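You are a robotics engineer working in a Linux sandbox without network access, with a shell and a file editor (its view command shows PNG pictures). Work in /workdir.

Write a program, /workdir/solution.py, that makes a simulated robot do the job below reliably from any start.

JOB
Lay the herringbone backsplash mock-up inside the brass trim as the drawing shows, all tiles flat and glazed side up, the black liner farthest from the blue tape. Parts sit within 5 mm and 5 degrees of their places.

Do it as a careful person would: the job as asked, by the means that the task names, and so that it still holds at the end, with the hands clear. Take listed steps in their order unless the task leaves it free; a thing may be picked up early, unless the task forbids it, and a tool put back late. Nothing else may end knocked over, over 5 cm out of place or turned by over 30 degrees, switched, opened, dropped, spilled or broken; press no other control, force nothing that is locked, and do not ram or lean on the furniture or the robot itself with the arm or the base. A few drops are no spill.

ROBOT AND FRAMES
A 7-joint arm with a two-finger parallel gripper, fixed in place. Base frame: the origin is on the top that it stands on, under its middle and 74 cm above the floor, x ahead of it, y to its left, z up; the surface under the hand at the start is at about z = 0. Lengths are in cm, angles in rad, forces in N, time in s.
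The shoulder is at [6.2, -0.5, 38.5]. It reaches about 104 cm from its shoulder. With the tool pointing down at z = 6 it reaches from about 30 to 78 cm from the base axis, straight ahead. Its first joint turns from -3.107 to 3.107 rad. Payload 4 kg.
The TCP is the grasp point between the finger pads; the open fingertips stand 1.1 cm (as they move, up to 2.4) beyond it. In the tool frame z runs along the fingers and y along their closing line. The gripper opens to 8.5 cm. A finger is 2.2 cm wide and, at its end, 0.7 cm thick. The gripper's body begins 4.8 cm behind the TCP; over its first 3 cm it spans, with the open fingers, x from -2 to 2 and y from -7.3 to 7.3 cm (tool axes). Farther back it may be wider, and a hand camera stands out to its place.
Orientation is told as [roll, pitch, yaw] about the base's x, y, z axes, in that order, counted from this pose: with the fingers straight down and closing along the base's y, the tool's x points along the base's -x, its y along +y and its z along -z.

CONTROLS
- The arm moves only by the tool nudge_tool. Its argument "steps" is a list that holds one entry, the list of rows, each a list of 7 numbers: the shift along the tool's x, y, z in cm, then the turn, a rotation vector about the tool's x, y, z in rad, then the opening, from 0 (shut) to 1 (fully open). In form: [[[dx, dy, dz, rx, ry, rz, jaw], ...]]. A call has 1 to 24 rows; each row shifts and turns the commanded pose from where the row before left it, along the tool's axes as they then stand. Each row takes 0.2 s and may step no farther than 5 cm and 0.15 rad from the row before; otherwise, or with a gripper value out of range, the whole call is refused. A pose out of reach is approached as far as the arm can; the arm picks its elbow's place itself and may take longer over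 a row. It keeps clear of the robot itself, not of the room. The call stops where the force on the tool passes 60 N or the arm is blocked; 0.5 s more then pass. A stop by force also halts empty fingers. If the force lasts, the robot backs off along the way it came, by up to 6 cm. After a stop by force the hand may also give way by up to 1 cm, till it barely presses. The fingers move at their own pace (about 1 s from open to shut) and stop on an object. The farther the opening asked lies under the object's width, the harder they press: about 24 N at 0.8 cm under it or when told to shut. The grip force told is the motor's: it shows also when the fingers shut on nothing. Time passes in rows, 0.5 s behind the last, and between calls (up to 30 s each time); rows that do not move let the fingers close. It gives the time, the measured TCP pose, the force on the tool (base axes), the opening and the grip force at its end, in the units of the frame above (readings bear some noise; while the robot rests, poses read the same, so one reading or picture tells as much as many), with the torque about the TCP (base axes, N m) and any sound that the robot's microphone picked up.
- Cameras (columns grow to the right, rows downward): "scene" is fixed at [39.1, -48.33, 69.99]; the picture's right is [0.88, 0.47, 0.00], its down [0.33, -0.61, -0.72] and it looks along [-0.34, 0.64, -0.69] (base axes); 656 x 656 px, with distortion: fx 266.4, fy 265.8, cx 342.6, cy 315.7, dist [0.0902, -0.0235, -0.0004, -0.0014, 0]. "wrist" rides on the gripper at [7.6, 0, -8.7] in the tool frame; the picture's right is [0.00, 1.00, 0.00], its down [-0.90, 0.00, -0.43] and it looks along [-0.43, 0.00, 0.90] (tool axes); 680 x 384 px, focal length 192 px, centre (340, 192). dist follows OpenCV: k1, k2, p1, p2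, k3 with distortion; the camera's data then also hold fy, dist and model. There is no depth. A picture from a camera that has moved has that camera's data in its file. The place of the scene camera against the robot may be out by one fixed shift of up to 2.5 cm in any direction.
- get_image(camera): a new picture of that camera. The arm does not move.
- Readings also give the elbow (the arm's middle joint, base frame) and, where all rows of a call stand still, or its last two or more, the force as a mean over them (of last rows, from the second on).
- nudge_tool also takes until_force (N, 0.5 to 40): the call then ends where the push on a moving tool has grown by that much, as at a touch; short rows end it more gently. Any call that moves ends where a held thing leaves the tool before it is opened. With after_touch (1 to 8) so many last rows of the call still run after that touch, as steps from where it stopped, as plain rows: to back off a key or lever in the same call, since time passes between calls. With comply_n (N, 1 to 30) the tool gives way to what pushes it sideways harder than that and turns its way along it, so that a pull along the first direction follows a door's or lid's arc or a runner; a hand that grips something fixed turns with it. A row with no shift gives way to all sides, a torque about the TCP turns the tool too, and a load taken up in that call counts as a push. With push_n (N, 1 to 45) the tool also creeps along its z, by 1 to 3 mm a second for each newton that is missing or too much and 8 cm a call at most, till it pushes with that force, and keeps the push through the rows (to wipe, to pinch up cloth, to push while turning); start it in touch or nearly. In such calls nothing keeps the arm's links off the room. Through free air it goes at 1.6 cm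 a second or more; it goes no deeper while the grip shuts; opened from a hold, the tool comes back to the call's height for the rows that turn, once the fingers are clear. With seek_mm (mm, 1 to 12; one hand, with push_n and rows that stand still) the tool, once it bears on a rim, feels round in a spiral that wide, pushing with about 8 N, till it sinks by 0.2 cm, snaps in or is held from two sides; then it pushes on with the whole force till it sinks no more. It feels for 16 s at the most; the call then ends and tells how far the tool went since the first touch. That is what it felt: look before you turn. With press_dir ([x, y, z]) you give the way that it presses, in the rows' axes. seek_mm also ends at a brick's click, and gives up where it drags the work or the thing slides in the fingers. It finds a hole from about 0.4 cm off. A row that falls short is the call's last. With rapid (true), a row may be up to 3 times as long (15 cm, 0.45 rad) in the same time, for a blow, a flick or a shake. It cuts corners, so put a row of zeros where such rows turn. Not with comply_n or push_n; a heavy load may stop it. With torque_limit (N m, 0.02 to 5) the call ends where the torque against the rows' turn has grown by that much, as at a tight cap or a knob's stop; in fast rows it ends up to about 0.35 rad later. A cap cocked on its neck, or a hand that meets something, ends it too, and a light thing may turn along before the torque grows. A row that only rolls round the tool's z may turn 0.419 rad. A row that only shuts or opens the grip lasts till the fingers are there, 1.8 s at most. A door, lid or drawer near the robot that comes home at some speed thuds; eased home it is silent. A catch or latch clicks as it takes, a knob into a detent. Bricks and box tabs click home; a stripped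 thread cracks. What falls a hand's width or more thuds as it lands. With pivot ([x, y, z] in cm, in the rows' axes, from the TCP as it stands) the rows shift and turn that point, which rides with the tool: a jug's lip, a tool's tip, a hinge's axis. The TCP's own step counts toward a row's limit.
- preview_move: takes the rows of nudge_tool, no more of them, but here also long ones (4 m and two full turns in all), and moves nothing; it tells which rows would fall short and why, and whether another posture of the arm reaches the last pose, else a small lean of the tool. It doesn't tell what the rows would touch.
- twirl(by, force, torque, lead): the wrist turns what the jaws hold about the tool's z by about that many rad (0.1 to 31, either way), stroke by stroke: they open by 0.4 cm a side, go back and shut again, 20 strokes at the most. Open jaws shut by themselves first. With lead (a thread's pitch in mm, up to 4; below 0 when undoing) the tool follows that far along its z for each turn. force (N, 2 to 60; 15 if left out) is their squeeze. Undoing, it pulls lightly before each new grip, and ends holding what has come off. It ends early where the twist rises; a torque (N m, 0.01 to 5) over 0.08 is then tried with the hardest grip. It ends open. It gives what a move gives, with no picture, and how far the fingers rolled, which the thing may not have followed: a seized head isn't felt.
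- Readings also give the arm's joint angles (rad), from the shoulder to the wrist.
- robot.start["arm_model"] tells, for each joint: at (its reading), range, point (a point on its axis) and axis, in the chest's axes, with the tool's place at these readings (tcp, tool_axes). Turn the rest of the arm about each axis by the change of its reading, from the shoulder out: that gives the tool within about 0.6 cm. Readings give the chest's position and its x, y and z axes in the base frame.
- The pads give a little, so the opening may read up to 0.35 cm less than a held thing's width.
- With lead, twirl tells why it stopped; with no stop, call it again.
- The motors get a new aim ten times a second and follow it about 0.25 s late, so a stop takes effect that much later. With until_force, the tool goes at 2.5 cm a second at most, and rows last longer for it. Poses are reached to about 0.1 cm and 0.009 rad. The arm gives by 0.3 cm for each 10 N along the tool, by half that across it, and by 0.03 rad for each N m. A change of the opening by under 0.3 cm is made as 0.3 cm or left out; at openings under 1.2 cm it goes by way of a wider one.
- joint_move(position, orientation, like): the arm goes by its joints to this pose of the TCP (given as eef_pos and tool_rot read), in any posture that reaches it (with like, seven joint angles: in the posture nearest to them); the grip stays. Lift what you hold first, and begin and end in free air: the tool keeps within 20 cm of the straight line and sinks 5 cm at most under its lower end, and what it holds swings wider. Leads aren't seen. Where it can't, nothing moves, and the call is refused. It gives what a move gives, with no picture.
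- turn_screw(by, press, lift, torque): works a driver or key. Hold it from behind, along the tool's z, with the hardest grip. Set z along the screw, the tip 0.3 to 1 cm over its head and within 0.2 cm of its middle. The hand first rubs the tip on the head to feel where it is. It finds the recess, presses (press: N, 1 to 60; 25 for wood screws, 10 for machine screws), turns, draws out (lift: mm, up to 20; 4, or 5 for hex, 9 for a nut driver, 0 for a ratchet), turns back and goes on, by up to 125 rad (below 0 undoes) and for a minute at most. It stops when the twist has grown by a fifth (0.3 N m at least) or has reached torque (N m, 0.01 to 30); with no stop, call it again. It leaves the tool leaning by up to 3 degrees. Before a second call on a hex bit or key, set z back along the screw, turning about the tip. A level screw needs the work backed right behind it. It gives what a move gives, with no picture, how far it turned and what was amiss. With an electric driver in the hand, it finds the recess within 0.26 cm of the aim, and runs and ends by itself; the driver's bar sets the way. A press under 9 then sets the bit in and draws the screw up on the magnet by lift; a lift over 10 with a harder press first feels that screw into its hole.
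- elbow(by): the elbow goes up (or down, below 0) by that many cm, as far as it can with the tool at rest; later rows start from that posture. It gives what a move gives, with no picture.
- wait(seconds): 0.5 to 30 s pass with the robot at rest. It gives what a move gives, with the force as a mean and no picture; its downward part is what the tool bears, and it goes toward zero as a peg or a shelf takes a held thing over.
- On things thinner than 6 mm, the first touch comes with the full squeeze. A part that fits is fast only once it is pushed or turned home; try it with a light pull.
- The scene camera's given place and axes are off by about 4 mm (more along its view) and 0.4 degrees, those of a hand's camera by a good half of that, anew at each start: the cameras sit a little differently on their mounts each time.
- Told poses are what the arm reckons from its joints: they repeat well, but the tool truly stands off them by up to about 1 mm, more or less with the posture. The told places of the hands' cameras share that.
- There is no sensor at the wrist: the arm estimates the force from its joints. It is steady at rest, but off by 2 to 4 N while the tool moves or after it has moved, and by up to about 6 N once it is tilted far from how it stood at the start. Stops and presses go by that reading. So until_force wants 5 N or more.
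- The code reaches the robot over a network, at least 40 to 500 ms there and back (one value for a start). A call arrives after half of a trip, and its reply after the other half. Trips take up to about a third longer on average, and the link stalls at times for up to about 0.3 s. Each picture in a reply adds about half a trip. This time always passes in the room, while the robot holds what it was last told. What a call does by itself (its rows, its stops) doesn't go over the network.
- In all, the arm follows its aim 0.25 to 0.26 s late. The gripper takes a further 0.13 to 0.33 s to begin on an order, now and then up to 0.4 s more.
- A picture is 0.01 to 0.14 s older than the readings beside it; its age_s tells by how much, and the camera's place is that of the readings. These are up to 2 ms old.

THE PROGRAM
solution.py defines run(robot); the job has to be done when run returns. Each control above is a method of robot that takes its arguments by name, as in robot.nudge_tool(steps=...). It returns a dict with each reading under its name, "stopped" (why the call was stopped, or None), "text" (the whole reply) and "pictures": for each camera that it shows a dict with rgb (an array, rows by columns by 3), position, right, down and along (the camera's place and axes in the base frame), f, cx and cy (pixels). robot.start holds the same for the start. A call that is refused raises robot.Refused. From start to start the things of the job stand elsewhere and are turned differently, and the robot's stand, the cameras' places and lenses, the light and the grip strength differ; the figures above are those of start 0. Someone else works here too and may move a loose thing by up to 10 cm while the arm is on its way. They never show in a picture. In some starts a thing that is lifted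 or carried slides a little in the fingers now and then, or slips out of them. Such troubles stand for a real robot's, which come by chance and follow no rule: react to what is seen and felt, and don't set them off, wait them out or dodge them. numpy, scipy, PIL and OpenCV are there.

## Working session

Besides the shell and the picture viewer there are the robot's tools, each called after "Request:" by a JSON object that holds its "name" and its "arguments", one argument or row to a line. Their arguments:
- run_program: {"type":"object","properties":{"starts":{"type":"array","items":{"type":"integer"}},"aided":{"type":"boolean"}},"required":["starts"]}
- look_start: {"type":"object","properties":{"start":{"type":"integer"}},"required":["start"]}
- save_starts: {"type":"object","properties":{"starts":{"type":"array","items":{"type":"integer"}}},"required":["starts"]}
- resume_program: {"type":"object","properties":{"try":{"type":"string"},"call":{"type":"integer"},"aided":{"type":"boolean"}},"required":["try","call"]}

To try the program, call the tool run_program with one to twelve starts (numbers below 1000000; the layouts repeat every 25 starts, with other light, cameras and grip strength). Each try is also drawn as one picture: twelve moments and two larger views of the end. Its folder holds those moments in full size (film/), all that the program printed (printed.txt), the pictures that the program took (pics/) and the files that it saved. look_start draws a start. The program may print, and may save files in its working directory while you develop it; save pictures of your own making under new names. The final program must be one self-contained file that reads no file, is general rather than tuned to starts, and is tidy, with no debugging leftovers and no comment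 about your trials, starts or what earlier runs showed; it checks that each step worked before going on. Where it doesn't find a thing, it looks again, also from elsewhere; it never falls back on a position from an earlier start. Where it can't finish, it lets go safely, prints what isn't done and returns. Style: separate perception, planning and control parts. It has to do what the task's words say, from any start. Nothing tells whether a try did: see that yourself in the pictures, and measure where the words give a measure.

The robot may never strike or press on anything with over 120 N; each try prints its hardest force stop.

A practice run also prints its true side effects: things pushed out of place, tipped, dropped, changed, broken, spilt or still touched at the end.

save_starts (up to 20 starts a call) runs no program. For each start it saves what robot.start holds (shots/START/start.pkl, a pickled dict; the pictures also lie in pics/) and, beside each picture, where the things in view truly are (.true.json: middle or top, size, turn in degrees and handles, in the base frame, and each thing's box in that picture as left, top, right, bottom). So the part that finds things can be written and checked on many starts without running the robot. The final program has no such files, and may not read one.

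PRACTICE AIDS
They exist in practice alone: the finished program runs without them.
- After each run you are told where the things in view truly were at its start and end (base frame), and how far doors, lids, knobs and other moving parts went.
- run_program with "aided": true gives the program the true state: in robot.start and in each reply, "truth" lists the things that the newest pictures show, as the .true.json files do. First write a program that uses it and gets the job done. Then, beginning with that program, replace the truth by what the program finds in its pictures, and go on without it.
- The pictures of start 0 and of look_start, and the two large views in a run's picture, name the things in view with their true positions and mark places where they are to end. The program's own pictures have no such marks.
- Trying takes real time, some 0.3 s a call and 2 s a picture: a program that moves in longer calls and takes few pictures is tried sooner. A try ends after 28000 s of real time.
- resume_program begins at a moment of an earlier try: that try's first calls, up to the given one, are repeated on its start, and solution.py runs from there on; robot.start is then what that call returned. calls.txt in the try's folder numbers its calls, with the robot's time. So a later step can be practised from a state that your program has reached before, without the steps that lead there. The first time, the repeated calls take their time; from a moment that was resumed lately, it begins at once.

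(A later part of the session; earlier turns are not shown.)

View /workdir/view/lay.png

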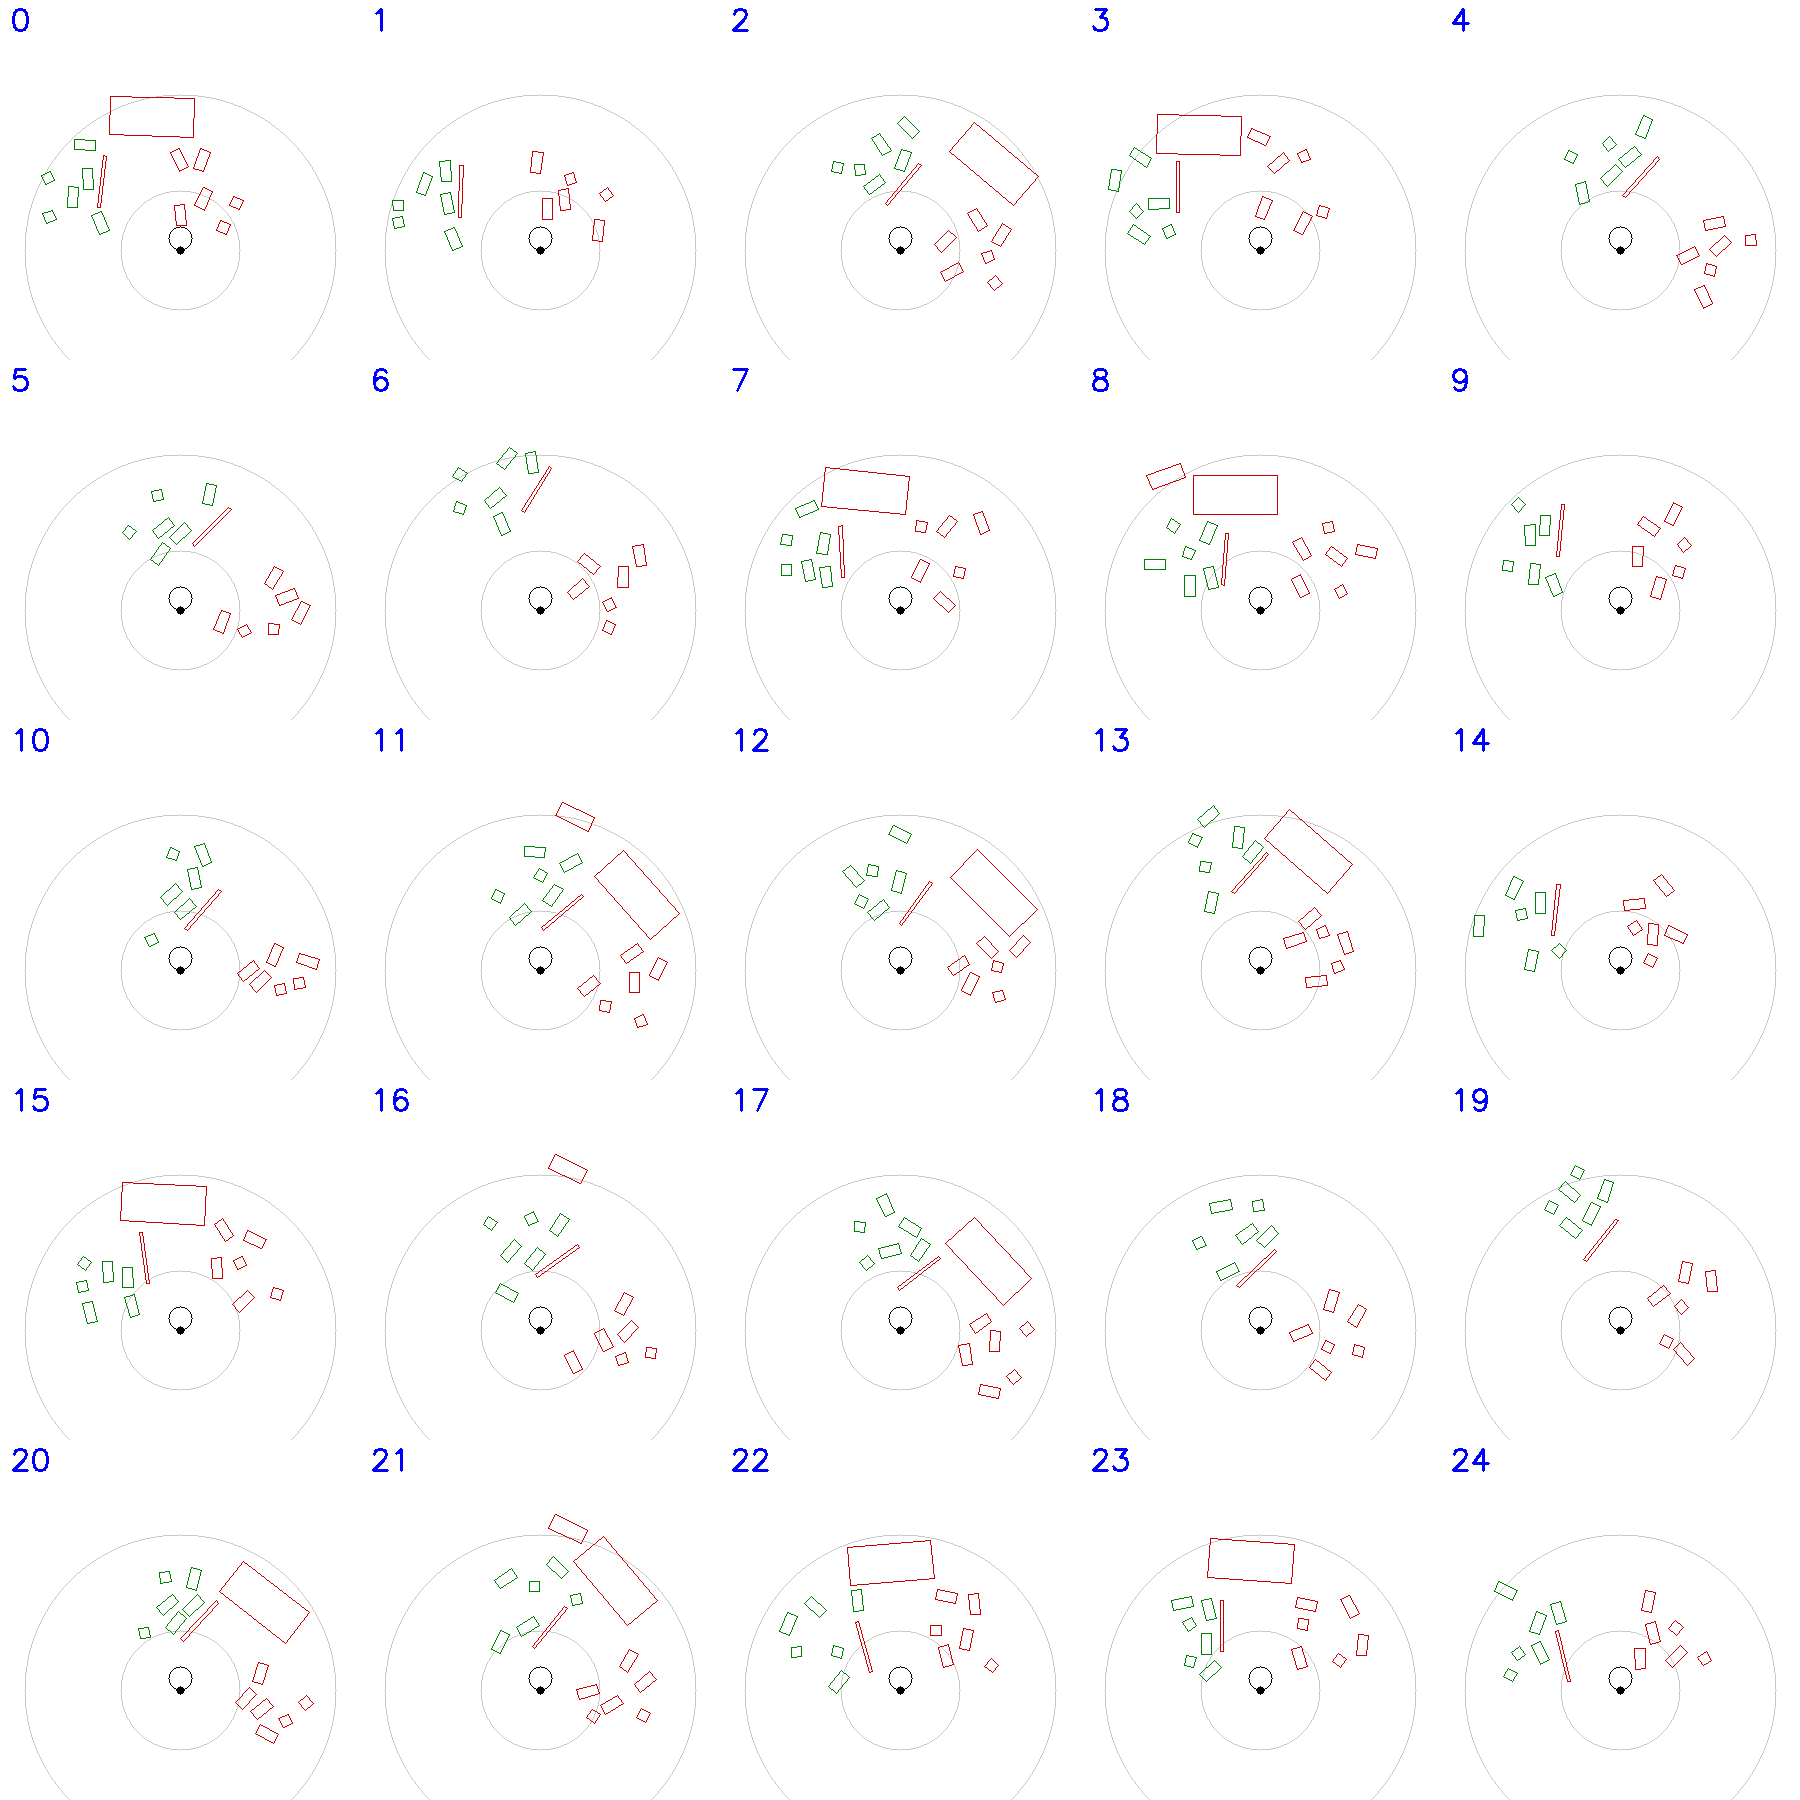

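```bash
cd /workdir && cat > dev/g.py <<'E'
import numpy as np,cv2,pickle,json
def proj(p,P):
    P=np.asarray(P,float)-np.asarray(p['position'])
    x=P@np.asarray(p['right']);y=P@np.asarray(p['down']);z=P@np.asarray(p['along'])
    z=np.where(z>1e-3,z,np.nan)
    x=x/z;y=y/z
    if 'dist' in p:
        k1,k2,p1,p2,k3=p['dist'];r=x*x+y*y
        r=np.where(r<3.5,r,np.nan)
        s=1+k1*r+k2*r*r+k3*r**3
        x,y=x*s+2*p1*x*y+p2*(r+2*x*x),y*s+p1*(r+2*y*y)+2*p2*x*y
    return np.stack([p['cx']+p['f']*x,p['cy']+p.get('fy',p['f'])*y],-1)
def top(p,c,half,res,z):
    n=int(2*half/res);a=(np.arange(n)+.5)*res-half
    X,Y=np.meshgrid(c[0]-a,c[1]-a,indexing='ij')
    uv=np.nan_to_num(proj(p,np.stack([X,Y,X*0+z],-1)),nan=-100).astype(np.float32)
    return cv2.remap(p['rgb'],uv[...,0],uv[...,1],cv2.INTER_CUBIC)
def start(s): return pickle.load(open(f'/workdir/shots/{s}/start.pkl','rb'))
def save(n,im): cv2.imwrite('/workdir/view/'+n+'.png',im[:,:,::-1] if im.ndim==3 else im)
E
cd dev && python3 -c "
from g import *
ims=[top(start(s)['pictures']['scene'],(30,10 if s!=5 else -20),50,0.15,1) for s in (0,5)]
save('a',np.hstack(ims))
d=start(5)['pictures']['wrist']['rgb'];e=start(4)['pictures']['wrist']['rgb']
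save('b',np.vstack([np.hstack([start(s)['pictures']['wrist']['rgb'] for s in r]) for r in ((5,4),(6,17))]))
"
```

```text
(no output)
```

View /workdir/view/a.png

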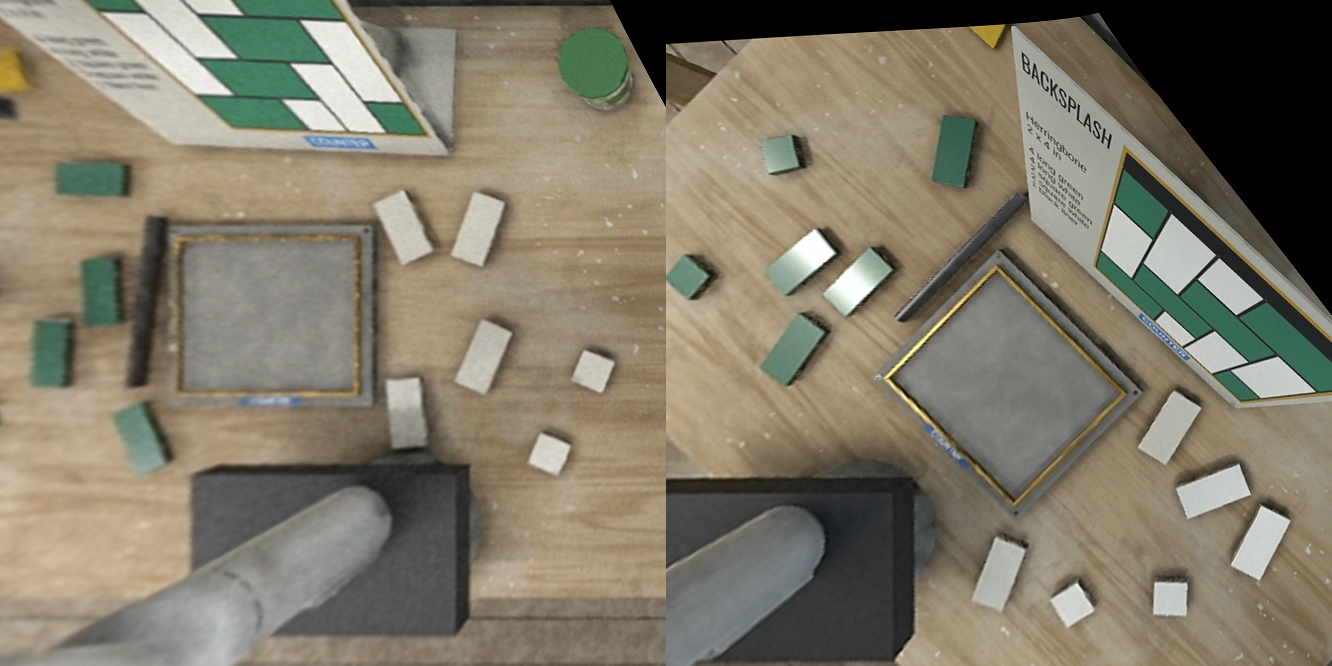

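View /workdir/view/b.png

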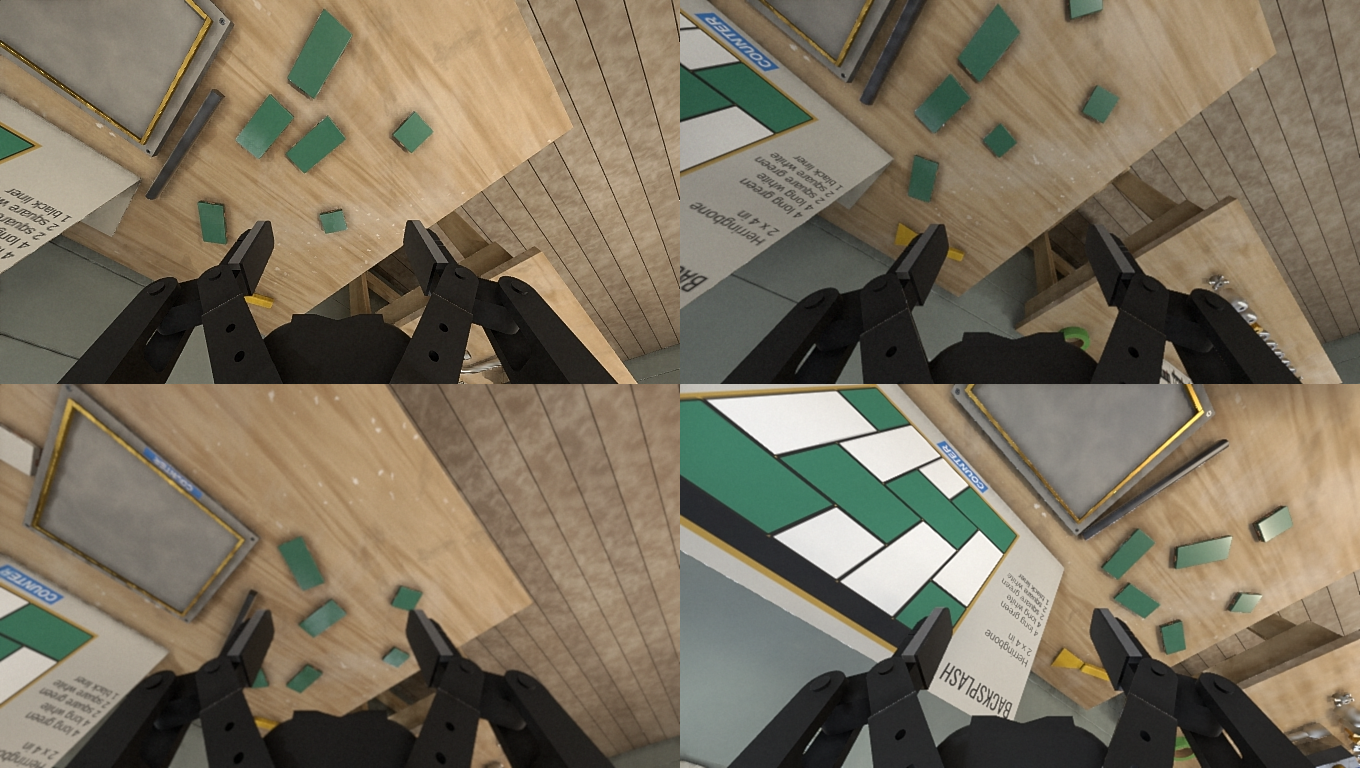

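```bash
cd /workdir && cat > dev/base.py <<'E'
import numpy as np, cv2, pickle
from scipy.spatial.transform import Rotation as Rot
R0=np.diag([-1.,1,-1])
def rot(r): return Rot.from_euler('xyz',r).as_matrix()@R0
class A:
    def __init__(s,robot): s.r=robot; s.last=robot.start; s.jaw=min(1,robot.start['opening']/8.5); s.log=[]
    @property
    def p(s): return np.array(s.last['eef_pos'])
    @property
    def R(s): return rot(s.last['tool_rot'])
    def rows(s,p,R,step=4.5,ang=.14,jaw=None):
        p0,Ra=s.p,s.R; w=Rot.from_matrix(Ra.T@R).as_rotvec(); d=np.array(p)-p0
        n=int(max(1,np.ceil(np.linalg.norm(d)/step),np.ceil(np.linalg.norm(w)/ang)))
        if jaw is not None: s.jaw=jaw
        return [[*map(float,(Ra@Rot.from_rotvec(w*i/n).as_matrix()).T@d/n),*map(float,w/n),s.jaw] for i in range(n)]
    def go(s,p,r,step=4.5,jaw=None,**k):
        R=rot(r) if np.ndim(r)==1 else r
        rows=s.rows(p,R,step,jaw=jaw)
        for i in range(0,len(rows),24):
            s.last=s.r.nudge_tool(steps=[rows[i:i+24]],**k)
            if s.last['stopped']: break
        L=s.last
        print('go',np.round(p,2),'->',L['t'],L['eef_pos'],L['tool_rot'],L['force'],L['opening'],L['grip_force'],L['stopped'],list(L.get('pictures',{})))
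        return L
    def grip(s,j):
        s.jaw=j; s.last=L=s.r.nudge_tool(steps=[[[0,0,0,0,0,0,j]]]); print('grip',j,L['t'],L['eef_pos'],L['opening'],L['grip_force'],L['force']); return L
    def pic(s,name,cam='wrist'):
        L=s.r.get_image(camera=cam); s.log.append((name,L['pictures'][cam],dict((k,v) for k,v in s.last.items() if k!='pictures'))); return L
    def dump(s): pickle.dump(s.log,open('log.pkl','wb'))
E
cat dev/base.py > solution.py; cat >> solution.py <<'E'
def run(robot):
    a=A(robot)
    L=a.go([45,22,30],[0,0,0]); print(L['text']); print(list(L))
    L=a.pic('a'); print(L['text'],list(L))
    a.go([40,20,20],[0,0,0]); a.pic('b')
    a.go([36,20,24],[0,-0.9,0]); a.pic('draw')
    a.go([38,20,12],[0,0,0]); a.pic('c')
    a.go([38,24,12],[0,0,1.57]); a.pic('d')
    a.go([44,30,6],[0,0,0]); a.pic('e')
    a.grip(0); a.pic('f')
    for xy in ([35,20],[44,20],[45.3,20],[49,25]):
        a.go([*xy,6],[0,0,0]); L=a.go([*xy,1],[0,0,0],step=.25,until_force=6); print(L['text']); a.pic('t')
        a.go([*xy,6],[0,0,0])
    a.go([35,0,12],[0,0,0],jaw=1)
    for p,r in (([17.4,0,3],[0,0,0]),([17.4,0,3],[0,0.3,0]),([17.4,0,3],[0,0.5,0]),([17.4,0,3],[0,0.7,0]),([28,0,3],[0,0,0]),([82,0,3],[0,0,0]),([82,0,3],[0,-.3,0])):
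        rows=a.rows(p,rot(r),100,10)
        L=robot.preview_move(steps=[rows]); print(p,r,L)
    a.dump()
E
```

```text
(no output)
```

Request:
{"name": "run_program", "arguments": {
  "starts": [0]
}}

```text
start 0: the program ran to its end; ended at 49 s after 38 calls; force stops 0; side effects: none; picture: runs/004_start0/film.png
truly, at the start (base frame, cm): long tile middle [13.5, 39.8, 0.6], turned 23.0 degrees; long tile middle [26.3, 53.5, 0.6], turned -2.0 degrees; long tile middle [35.5, 46.0, 0.6], turned 3.0 degrees; long tile middle [52.5, 47.5, 0.6], turned -92.0 degrees; long tile middle [17.4, -0.2, 0.6], turned 5.0 degrees; long tile middle [25.7, -11.9, 0.6], turned -24.0 degrees; long tile middle [45.1, 0.2, 0.6], turned -155.0 degrees; long tile middle [44.9, -11.0, 0.6], turned -20.0 degrees; square tile middle [36.0, 65.9, 0.6], turned 114.0 degrees; square tile middle [16.6, 65.3, 0.6], turned 22.0 degrees; square tile middle [11.2, -21.7, 0.6], turned 67.0 degrees; square tile middle [23.6, -28.3, 0.6], turned 157.0 degrees; pencil liner middle [34.1, 39.0, 1.0], turned -7.0 degrees; tile drawing middle [66.6, 14.1, 13.3], turned -92.0 degrees
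truly, at the end (base frame, cm): long tile middle [13.5, 39.8, 0.6], turned 23.0 degrees; long tile middle [35.5, 46.0, 0.6], turned 3.0 degrees; long tile middle [52.5, 47.5, 0.6], turned -92.0 degrees; long tile middle [17.4, -0.2, 0.6], turned 5.0 degrees; long tile middle [25.7, -11.9, 0.6], turned -24.0 degrees; long tile middle [45.1, 0.2, 0.6], turned -155.0 degrees; long tile middle [44.9, -11.0, 0.6], turned -20.0 degrees; square tile middle [16.6, 65.3, 0.6], turned 22.0 degrees; square tile middle [11.2, -21.7, 0.6], turned 67.0 degrees; square tile middle [23.6, -28.3, 0.6], turned 157.0 degrees; pencil liner middle [34.1, 39.0, 1.0], turned -7.0 degrees; tile drawing middle [66.6, 14.1, 13.3], turned -92.0 degrees; filler tub middle [67.0, -30.0, 3.7], turned -90.0 degrees
, 3] [0, 0, 0] {'stopped': None, 'text': 'would fall short: row 1 (row 1: joint 4 at its end (1 is at the shoulder); short by 13.2 cm and 0.0 rad; no clear posture reaches the last pose from here; it does with the tool turned by [-0.367, 0.367, 0.0] rad about the base axes)', 'would fall short': 'row 1 (row 1: joint 4 at its end (1 is at the shoulder); short by 13.2 cm and 0.0 rad; no clear posture reaches the last pose from here; it does with the tool turned by [-0.367, 0.367, 0.0] rad about the base axes)', 'pictures': {}}
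[17.4, 0, 3] [0, 0.3, 0] {'stopped': None, 'text': 'would fall short: row 1 (row 1: joint 4 at its end (1 is at the shoulder); short by 5.8 cm and 0.07 rad; no clear posture reaches the last pose from here; it does with the tool turned by [-0.175, 0.192, 0.052] rad about the base axes)', 'would fall short': 'row 1 (row 1: joint 4 at its end (1 is at the shoulder); short by 5.8 cm and 0.07 rad; no clear posture reaches the last pose from here; it does with the tool turned by [-0.175, 0.192, 0.052] rad about the base axes)', 'pictures': {}}
[17.4, 0, 3] [0, 0.5, 0] {'stopped': None, 'text': 'every row is in reach', 'every row is in reach': '', 'pictures': {}}
[17.4, 0, 3] [0, 0.7, 0] {'stopped': None, 'text': 'every row is in reach', 'every row is in reach': '', 'pictures': {}}
[28, 0, 3] [0, 0, 0] {'stopped': None, 'text': 'would fall short: row 1 (row 1: joint 4 at its end (1 is at the shoulder); short by 1.6 cm and 0.0 rad; no clear posture reaches the last pose from here; it does with the tool turned by [-0.262, 0.0, 0.0] rad about the base axes)', 'would fall short': 'row 1 (row 1: joint 4 at its end (1 is at the shoulder); short by 1.6 cm and 0.0 rad; no clear posture reaches the last pose from here; it does with the tool turned by [-0.262, 0.0, 0.0] rad about the base axes)', 'pictures': {}}
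[82, 0, 3] [0, 0, 0] {'stopped': None, 'text': 'would fall short: row 1 (row 1: joint 7 at its end (1 is at the shoulder); short by 2.7 cm and 0.0 rad; no clear posture reaches the last pose from here; it does with the tool turned by [0.0, -0.262, 0.0] rad about the base axes)', 'would fall short': 'row 1 (row 1: joint 7 at its end (1 is at the shoulder); short by 2.7 cm and 0.0 rad; no clear posture reaches the last pose from here; it does with the tool turned by [0.0, -0.262, 0.0] rad about the base axes)', 'pictures': {}}
[82, 0, 3] [0, -0.3, 0] {'stopped': None, 'text': 'every row is in reach', 'every row is in reach': '', 'pictures': {}}
```

```bash
cd /workdir && ls runs/004_start0 runs/004_start0/pics | head -40; head -c 7000 runs/004_start0/printed.txt; head -20 runs/004_start0/calls.txt
```

```text
runs/004_start0:
calls.txt
film
film.png
log.pkl
pics
printed.txt
solution.py

runs/004_start0/pics:
000_scene.json
000_scene.png
000_wrist.json
000_wrist.png
002_wrist.json
002_wrist.png
004_wrist.json
004_wrist.png
007_wrist.json
007_wrist.png
009_wrist.json
009_wrist.png
012_wrist.json
012_wrist.png
014_wrist.json
014_wrist.png
017_wrist.json
017_wrist.png
021_wrist.json
021_wrist.png
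026_wrist.json
026_wrist.png
031_wrist.json
031_wrist.png
036_wrist.json
036_wrist.png
go [45 22 30] -> 1.4 [44.94, 21.9, 29.99] [0.002, -0.002, 0.0] [-0.4, -2.4, -0.6] 8.52 0.2 None []
t: 1.4
eef_pos: [44.94, 21.9, 29.99]
tool_rot: [0.002, -0.002, 0.0]
force: [-0.4, -2.4, -0.6]
wrist_torque: [0.29, -0.12, -0.1]
opening: 8.52
grip_force: 0.2
joint angles: [0.243, 0.461, -0.387, 1.66, 0.195, 1.056, 2.452]
elbow: [24.08, 3.9, 76.3]
joints allow a turn about the tool's z of: [6.283, -1.396]
chest position: [-0.01, -0.02, 38.48]
chest axes: [[1.0, 0.0, 0.0], [0.0, 1.0, 0.0], [0.0, 0.0, 1.0]]
['stopped', 'text', 't', 'eef_pos', 'tool_rot', 'force', 'wrist_torque', 'opening', 'grip_force', 'joint angles', 'elbow', "joints allow a turn about the tool's z of", 'chest position', 'chest axes', 'pictures']
taken ['stopped', 'text', 'taken', 'pictures']
go [40 20 20] -> 3.1 [40.03, 20.04, 19.97] [0.0, 0.0, 0.0] [0.2, 0.0, -1.0] 8.52 0.1 None []
go [36 20 24] -> 9.2 [36.66, 20.24, 23.55] [-0.009, -0.769, 0.007] [0.0, -2.4, -1.4] 8.52 0.1 None []
go [38 20 12] -> 11.5 [37.95, 19.94, 11.93] [0.002, 0.002, 0.0] [0.0, -2.7, -0.1] 8.52 0.0 None []
go [38 24 12] -> 15.0 [38.01, 24.05, 12.08] [0.002, -0.002, 1.573] [-1.8, -3.1, -0.8] 8.52 0.1 None []
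go [44 30  6] -> 18.6 [44.08, 29.87, 5.95] [-0.007, 0.002, -0.01] [-1.8, -1.6, -0.4] 8.52 0.1 None []
grip 0 21.3 [44.08, 29.9, 5.94] 0.0 19.9 [-1.8, -1.6, -0.2]
go [35 20  6] -> 23.2 [35.02, 19.92, 5.93] [0.005, -0.004, 0.002] [-1.0, -0.6, 0.1] 0.0 19.6 None []
go [35 20  1] -> 26.3 [34.99, 19.97, 3.64] [0.003, -0.002, 0.002] [-0.6, -0.8, 1.0] 0.0 19.7 stopped in row 12: the force on the tool changed by as much as was asked; the commanded pose now lies on the row's line, as far along as the tool got []
t: 26.3
eef_pos: [34.99, 19.97, 3.64]
tool_rot: [0.003, -0.002, 0.002]
force: [-0.6, -0.8, 1.0]
wrist_torque: [0.02, -0.11, -0.05]
opening: 0.0
grip_force: 19.7
joint angles: [-0.19, 1.618, -1.419, 2.152, 1.696, 1.47, 1.171]
elbow: [47.1, -9.0, 37.1]
joints allow a turn about the tool's z of: [4.189, -1.745]
chest position: [-0.01, -0.02, 38.48]
chest axes: [[1.0, 0.0, 0.0], [0.0, 1.0, 0.0], [0.0, 0.0, 1.0]]
stopped in row 12: the force on the tool changed by as much as was asked; the commanded pose now lies on the row's line, as far along as the tool got
go [35 20  6] -> 27.7 [34.96, 20.02, 6.02] [0.001, 0.002, 0.002] [0.0, -1.6, -1.5] 0.0 19.1 None []
go [44 20  6] -> 29.1 [44.06, 19.91, 5.98] [0.0, 0.005, -0.007] [0.6, -1.7, 1.1] 0.0 19.3 None []
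go [44 20  1] -> 31.6 [44.03, 19.91, 4.25] [0.0, 0.002, -0.007] [0.5, -1.8, 3.3] 0.0 19.4 stopped in row 9: the force on the tool changed by as much as was asked; the commanded pose now lies on the row's line, as far along as the tool got []
t: 31.6
eef_pos: [44.03, 19.91, 4.25]
tool_rot: [0.0, 0.002, -0.007]
force: [0.5, -1.8, 3.3]
wrist_torque: [0.33, -0.06, -0.05]
opening: 0.0
grip_force: 19.4
joint angles: [-0.244, 1.593, -1.442, 1.89, 1.632, 1.456, 1.485]
elbow: [46.59, -11.3, 38.21]
joints allow a turn about the tool's z of: [4.538, -1.571]
chest position: [-0.01, -0.02, 38.48]
chest axes: [[1.0, 0.0, 0.0], [0.0, 1.0, 0.0], [0.0, 0.0, 1.0]]
stopped in row 9: the force on the tool changed by as much as was asked; the commanded pose now lies on the row's line, as far along as the tool got
go [44 20  6] -> 33.0 [44.02, 20.04, 6.06] [0.0, -0.002, 0.002] [0.2, -2.0, 0.8] 0.0 19.2 None []
go [45.3 20.   6. ] -> 33.9 [45.32, 20.04, 5.97] [0.0, 0.002, 0.002] [0.1, -1.3, 0.7] 0.0 19.3 None []
go [45.3 20.   1. ] -> 37.1 [45.23, 20.05, 3.66] [0.0, 0.002, 0.002] [-0.4, -2.1, -1.1] 0.0 19.5 stopped in row 12: the force on the tool changed by as much as was asked; the commanded pose now lies on the row's line, as far along as the tool got []
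t: 37.1
eef_pos: [45.23, 20.05, 3.66]
tool_rot: [0.0, 0.002, 0.002]
force: [-0.4, -2.1, -1.1]
wrist_torque: [0.2, -0.11, -0.06]
opening: 0.0
grip_force: 19.5
joint angles: [-0.243, 1.593, -1.426, 1.85, 1.632, 1.438, 1.531]
elbow: [46.62, -11.1, 38.2]
joints allow a turn about the tool's z of: [4.538, -1.396]
chest position: [-0.01, -0.02, 38.48]
chest axes: [[1.0, 0.0, 0.0], [0.0, 1.0, 0.0], [0.0, 0.0, 1.0]]
stopped in row 12: the force on the tool changed by as much as was asked; the commanded pose now lies on the row's line, as far along as the tool got
go [45.3 20.   6. ] -> 38.4 [45.35, 19.92, 5.98] [0.0, 0.0, 0.002] [0.8, 0.6, -1.3] 0.0 19.6 None []
go [49 25  6] -> 39.6 [49.01, 25.07, 6.0] [-0.002, 0.002, 0.002] [-1.4, -0.8, -1.7] 0.0 19.5 None []
go [49 25  1] -> 43.9 [49.01, 25.02, 2.38] [0.003, -0.009, -0.007] [-1.6, -1.5, -0.5] 0.0 19.0 stopped in row 18: the force on the tool changed by as much as was asked; the commanded pose now lies on the row's line, as far along as the tool got []
t: 43.9
eef_pos: [49.01, 25.02, 2.38]
tool_rot: [0.003, -0.009, -0.007]
force: [-1.6, -1.5, -0.5]
wrist_torque: [0.14, -0.3, 0.03]
opening: 0.0
grip_force: 19.0
joint angles: [-0.122, 1.611, -1.415, 1.651, 1.634, 1.417, 1.599]
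elbow: [47.59, -6.19, 37.39]
joints allow a turn about the tool's z of: [4.712, -1.396]
chest position: [-0.01, -0.02, 38.48]
chest axes: [[1.0, 0.0, 0.0], [0.0, 1.0, 0.0], [0.0, 0.0, 1.0]]
stopped in row 18: the force on the tool changed by as much as was asked; the commanded pose now lies on the row's line, as far along as the tool got
go [49 25  6] -> 45.2 [49.04, 25.04, 6.03] [0.0, -0.004, 0.002] [1.0, -2.8, -0.2] 0.0 19.4 None []
go [35  0 12] -> 47.5 [34.96, 0.0, 12.06] [-0.002, 0.004, 0.002] [0.1, -3.6, -1.0] 8.52 0.0 None []
[17.4, 0, 3] [0, 0, 0] {'stopped': None, 'text': 'would fall short: row 1 (row 1: joint 4 at its end (1 is at the shoulder); short by 13.2 cm and 0.0 rad; no clear posture reaches the last pose from here; it does with the tool turned by [-0.367, 0.367, 0.0] rad about the base axes)', 'would fall short': 'row 1 (row 1: joint 4 at its end (1 is at the shoulder); short by 13.2 cm and 0.0 rad; no clear posture reaches the last pose from here; it does with the tool turned by [-0.367, 0.367, 0.0] rad about the base axes)', 'pictures': {}}
[17.4, 0, 3] [0, 0.3, 0] {'stopped': None, 'text': 'would fall short: row 1 (row 1: joint 4 at its end (1 is at the shoulder); short by 5.8 cm and 0.07 rad; no clear posture reaches the last pose from here; it does with the tool turned by [-0.175, 0.192, 0.052] rad about the base axes)', 'would fall short': 'row 1 (row 1: joint 4 at its end (1 is at the shoulder); short by 5.8 cm and 0.07 rad; no clear posture reaches the last pose from here; it does with the tool turned by [-0.175, 0.192, 0.052] rad about the base axes)', 'pictures': {}}
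[17.4, 0, 3] [0, 0.5, 0] {'stopped': None, 'text': 'every row is in reach', 'every row is in reach': '', 'pictures': {}}
[17.4, 0, 3] [0, 0.7, 0] {'stopped': None, 'text': 'every row is in reach', 'every row is in reach': '', 'pictures': {}}
[28, 0, 3] [0, 0, 0] {'stopped': None, 'text': 'would fall short: row 1 (row 1: joint 4 at its end (1 is at the shoulder); short by 1.6 cm and 0.0 rad; no clear posture reaches the last pose from here; it doe1 1.4 s nudge_tool
2 1.6 s get_image
3 3.1 s nudge_tool
4 3.4 s get_image
5 9.2 s nudge_tool
6 9.4 s get_image
7 11.5 s nudge_tool
8 11.8 s get_image
9 15.0 s nudge_tool
10 15.3 s get_image
11 18.6 s nudge_tool
12 18.8 s get_image
13 21.3 s nudge_tool
14 21.6 s get_image
15 23.2 s nudge_tool
16 26.3 s nudge_tool
17 26.6 s get_image
18 27.7 s nudge_tool
19 29.1 s nudge_tool
20 31.6 s nudge_tool
```

View /workdir/runs/004_start0/film.png

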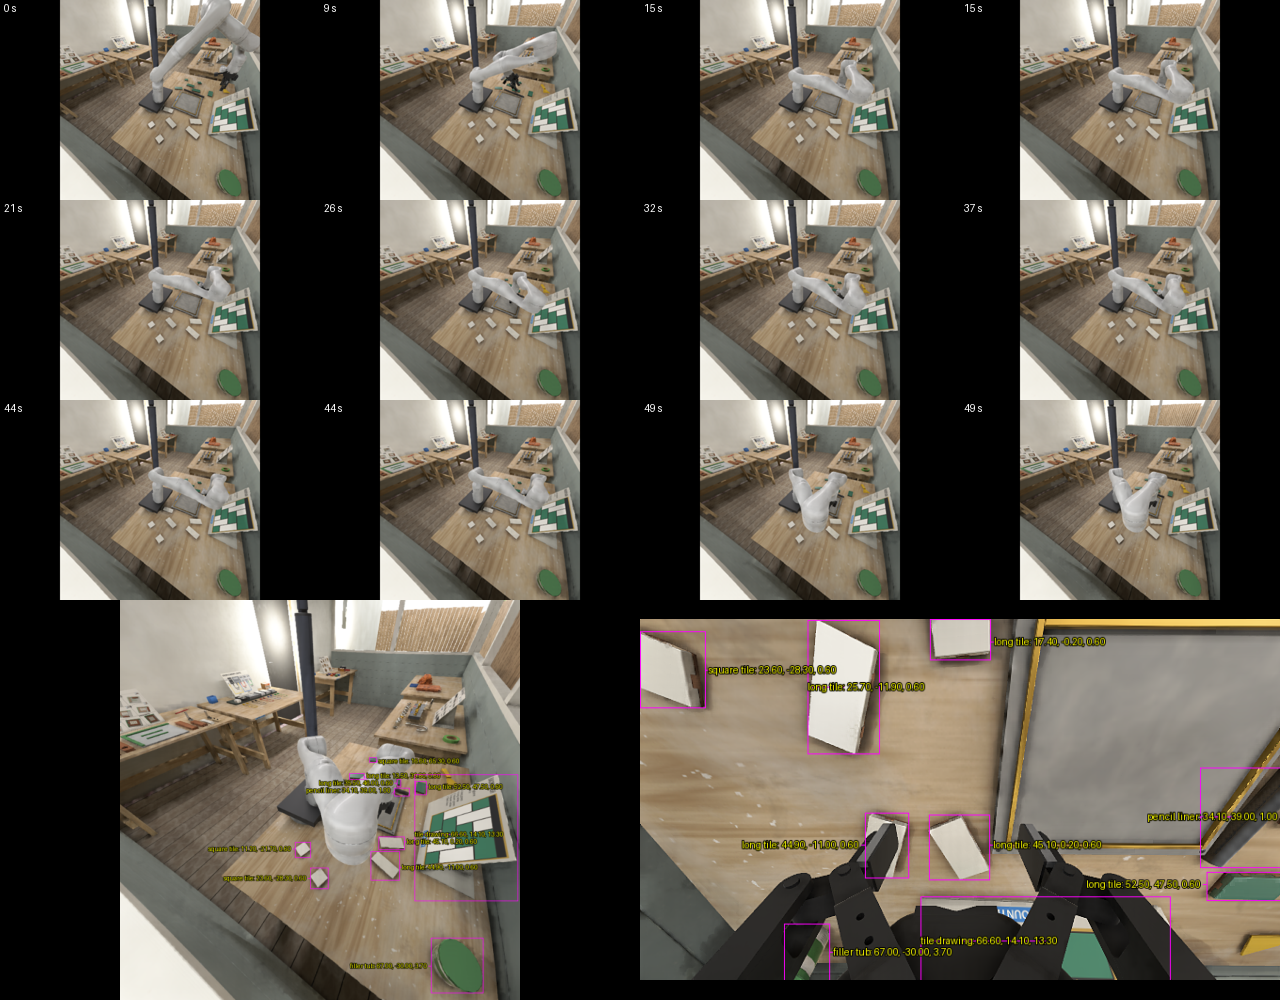

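```bash
cd /workdir/dev && python3 -c "
from g import *
L=pickle.load(open('../runs/004_start0/log.pkl','rb'))
D={n:p for n,p,l in L}
for n,p,l in L[:7]: print(n,l['joint angles'],l['elbow'],p['position'],p['age_s'])
save('a',np.vstack([np.hstack([D[k]['rgb'] for k in r]) for r in (('b','draw'),('c','d'),('e','f'))]))
"
```

```text
a [0.243, 0.461, -0.387, 1.66, 0.195, 1.056, 2.452] [24.08, 3.9, 76.3] [37.43 21.87 38.76] 0.05
b [0.272, 0.527, -0.356, 1.967, 0.278, 0.695, 2.344] [26.4, 5.09, 75.0] [32.52 19.97 28.82] 0.045
draw [0.29, 1.105, -1.499, 2.532, 1.62, 1.874, 0.372] [42.09, 9.59, 57.92] [25.24 20.12 24.6 ] 0.035
c [-0.223, 1.442, -1.557, 2.065, 1.463, 1.497, 1.306] [46.41, -10.3, 44.51] [30.4  19.88 20.72] 0.039
d [-0.113, 1.51, -1.621, 1.986, 1.492, 1.59, 2.84] [47.5, -5.99, 41.72] [38.06 16.41 20.84] 0.031
e [0.002, 1.585, -1.497, 1.693, 1.592, 1.506, 1.435] [48.11, -1.0, 38.5] [36.57 29.94 14.76] 0.024
f [0.002, 1.585, -1.496, 1.695, 1.593, 1.504, 1.436] [48.11, -1.0, 38.5] [36.57 29.93 14.75] 0.037
```

View /workdir/view/a.png

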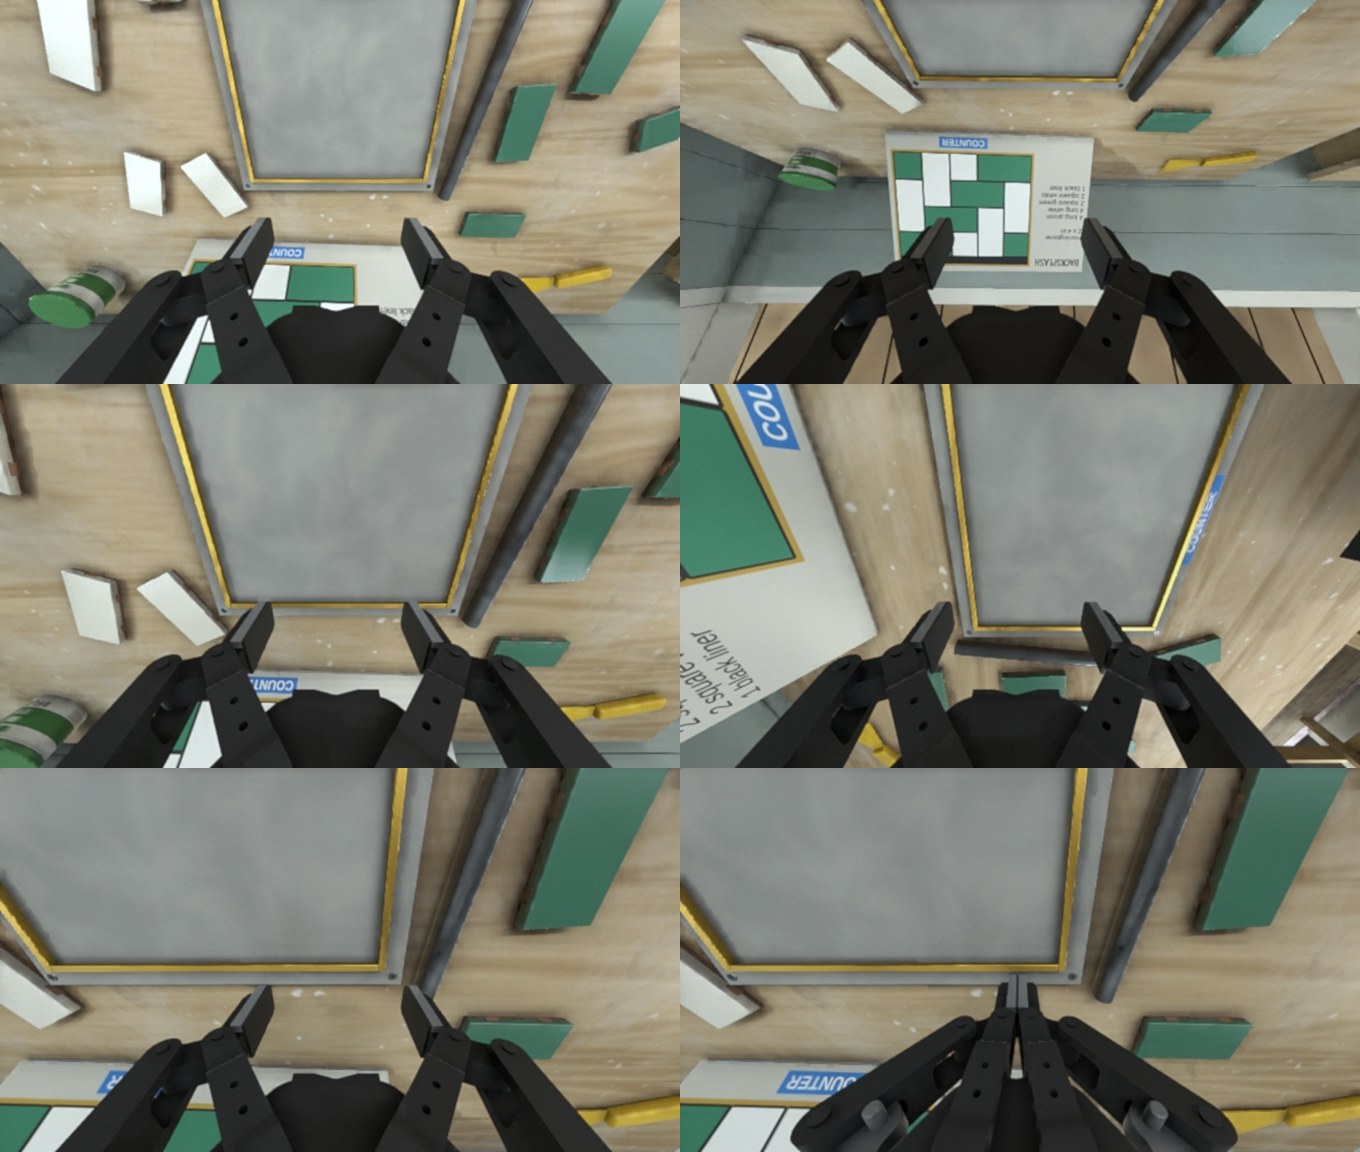

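```bash
cd /workdir/dev && python3 -c "
from g import *
L=pickle.load(open('../runs/004_start0/log.pkl','rb'))
D={n:p for n,p,l in L}
a=top(D['b'],(33,21),18,0.05,1.85); b=top(D['d'],(33,21),18,0.05,1.85)
e=D['e']['rgb']
c=cv2.resize(e[0:300,380:680],None,fx=2.4,fy=2.4,interpolation=cv2.INTER_CUBIC)
d=cv2.resize(D['c']['rgb'][150:300,40:190],None,fx=4.8,fy=4.8,interpolation=cv2.INTER_CUBIC)
save('a',np.vstack([np.hstack([a,b]),np.hstack([c,d])]))
for k,im in (('b',a),('d',b)):
  y=(im[...,0].astype(float)-im[...,2])
  for nm,pr in (('y',y[300:310].mean(0)),('x',y[:,355:365].mean(1))):
    on=pr>60; t=np.flatnonzero(on[1:]!=on[:-1]); print(k,nm,np.round((21 if nm=='y' else 33)+18-(t+1)*.05,2))
"
```

```text
b y [33.   32.4   7.05  6.3 ]
b x [43.75 43.15]
d y [33.05 32.45]
d x [43.95 43.3  21.6  21.05]
```

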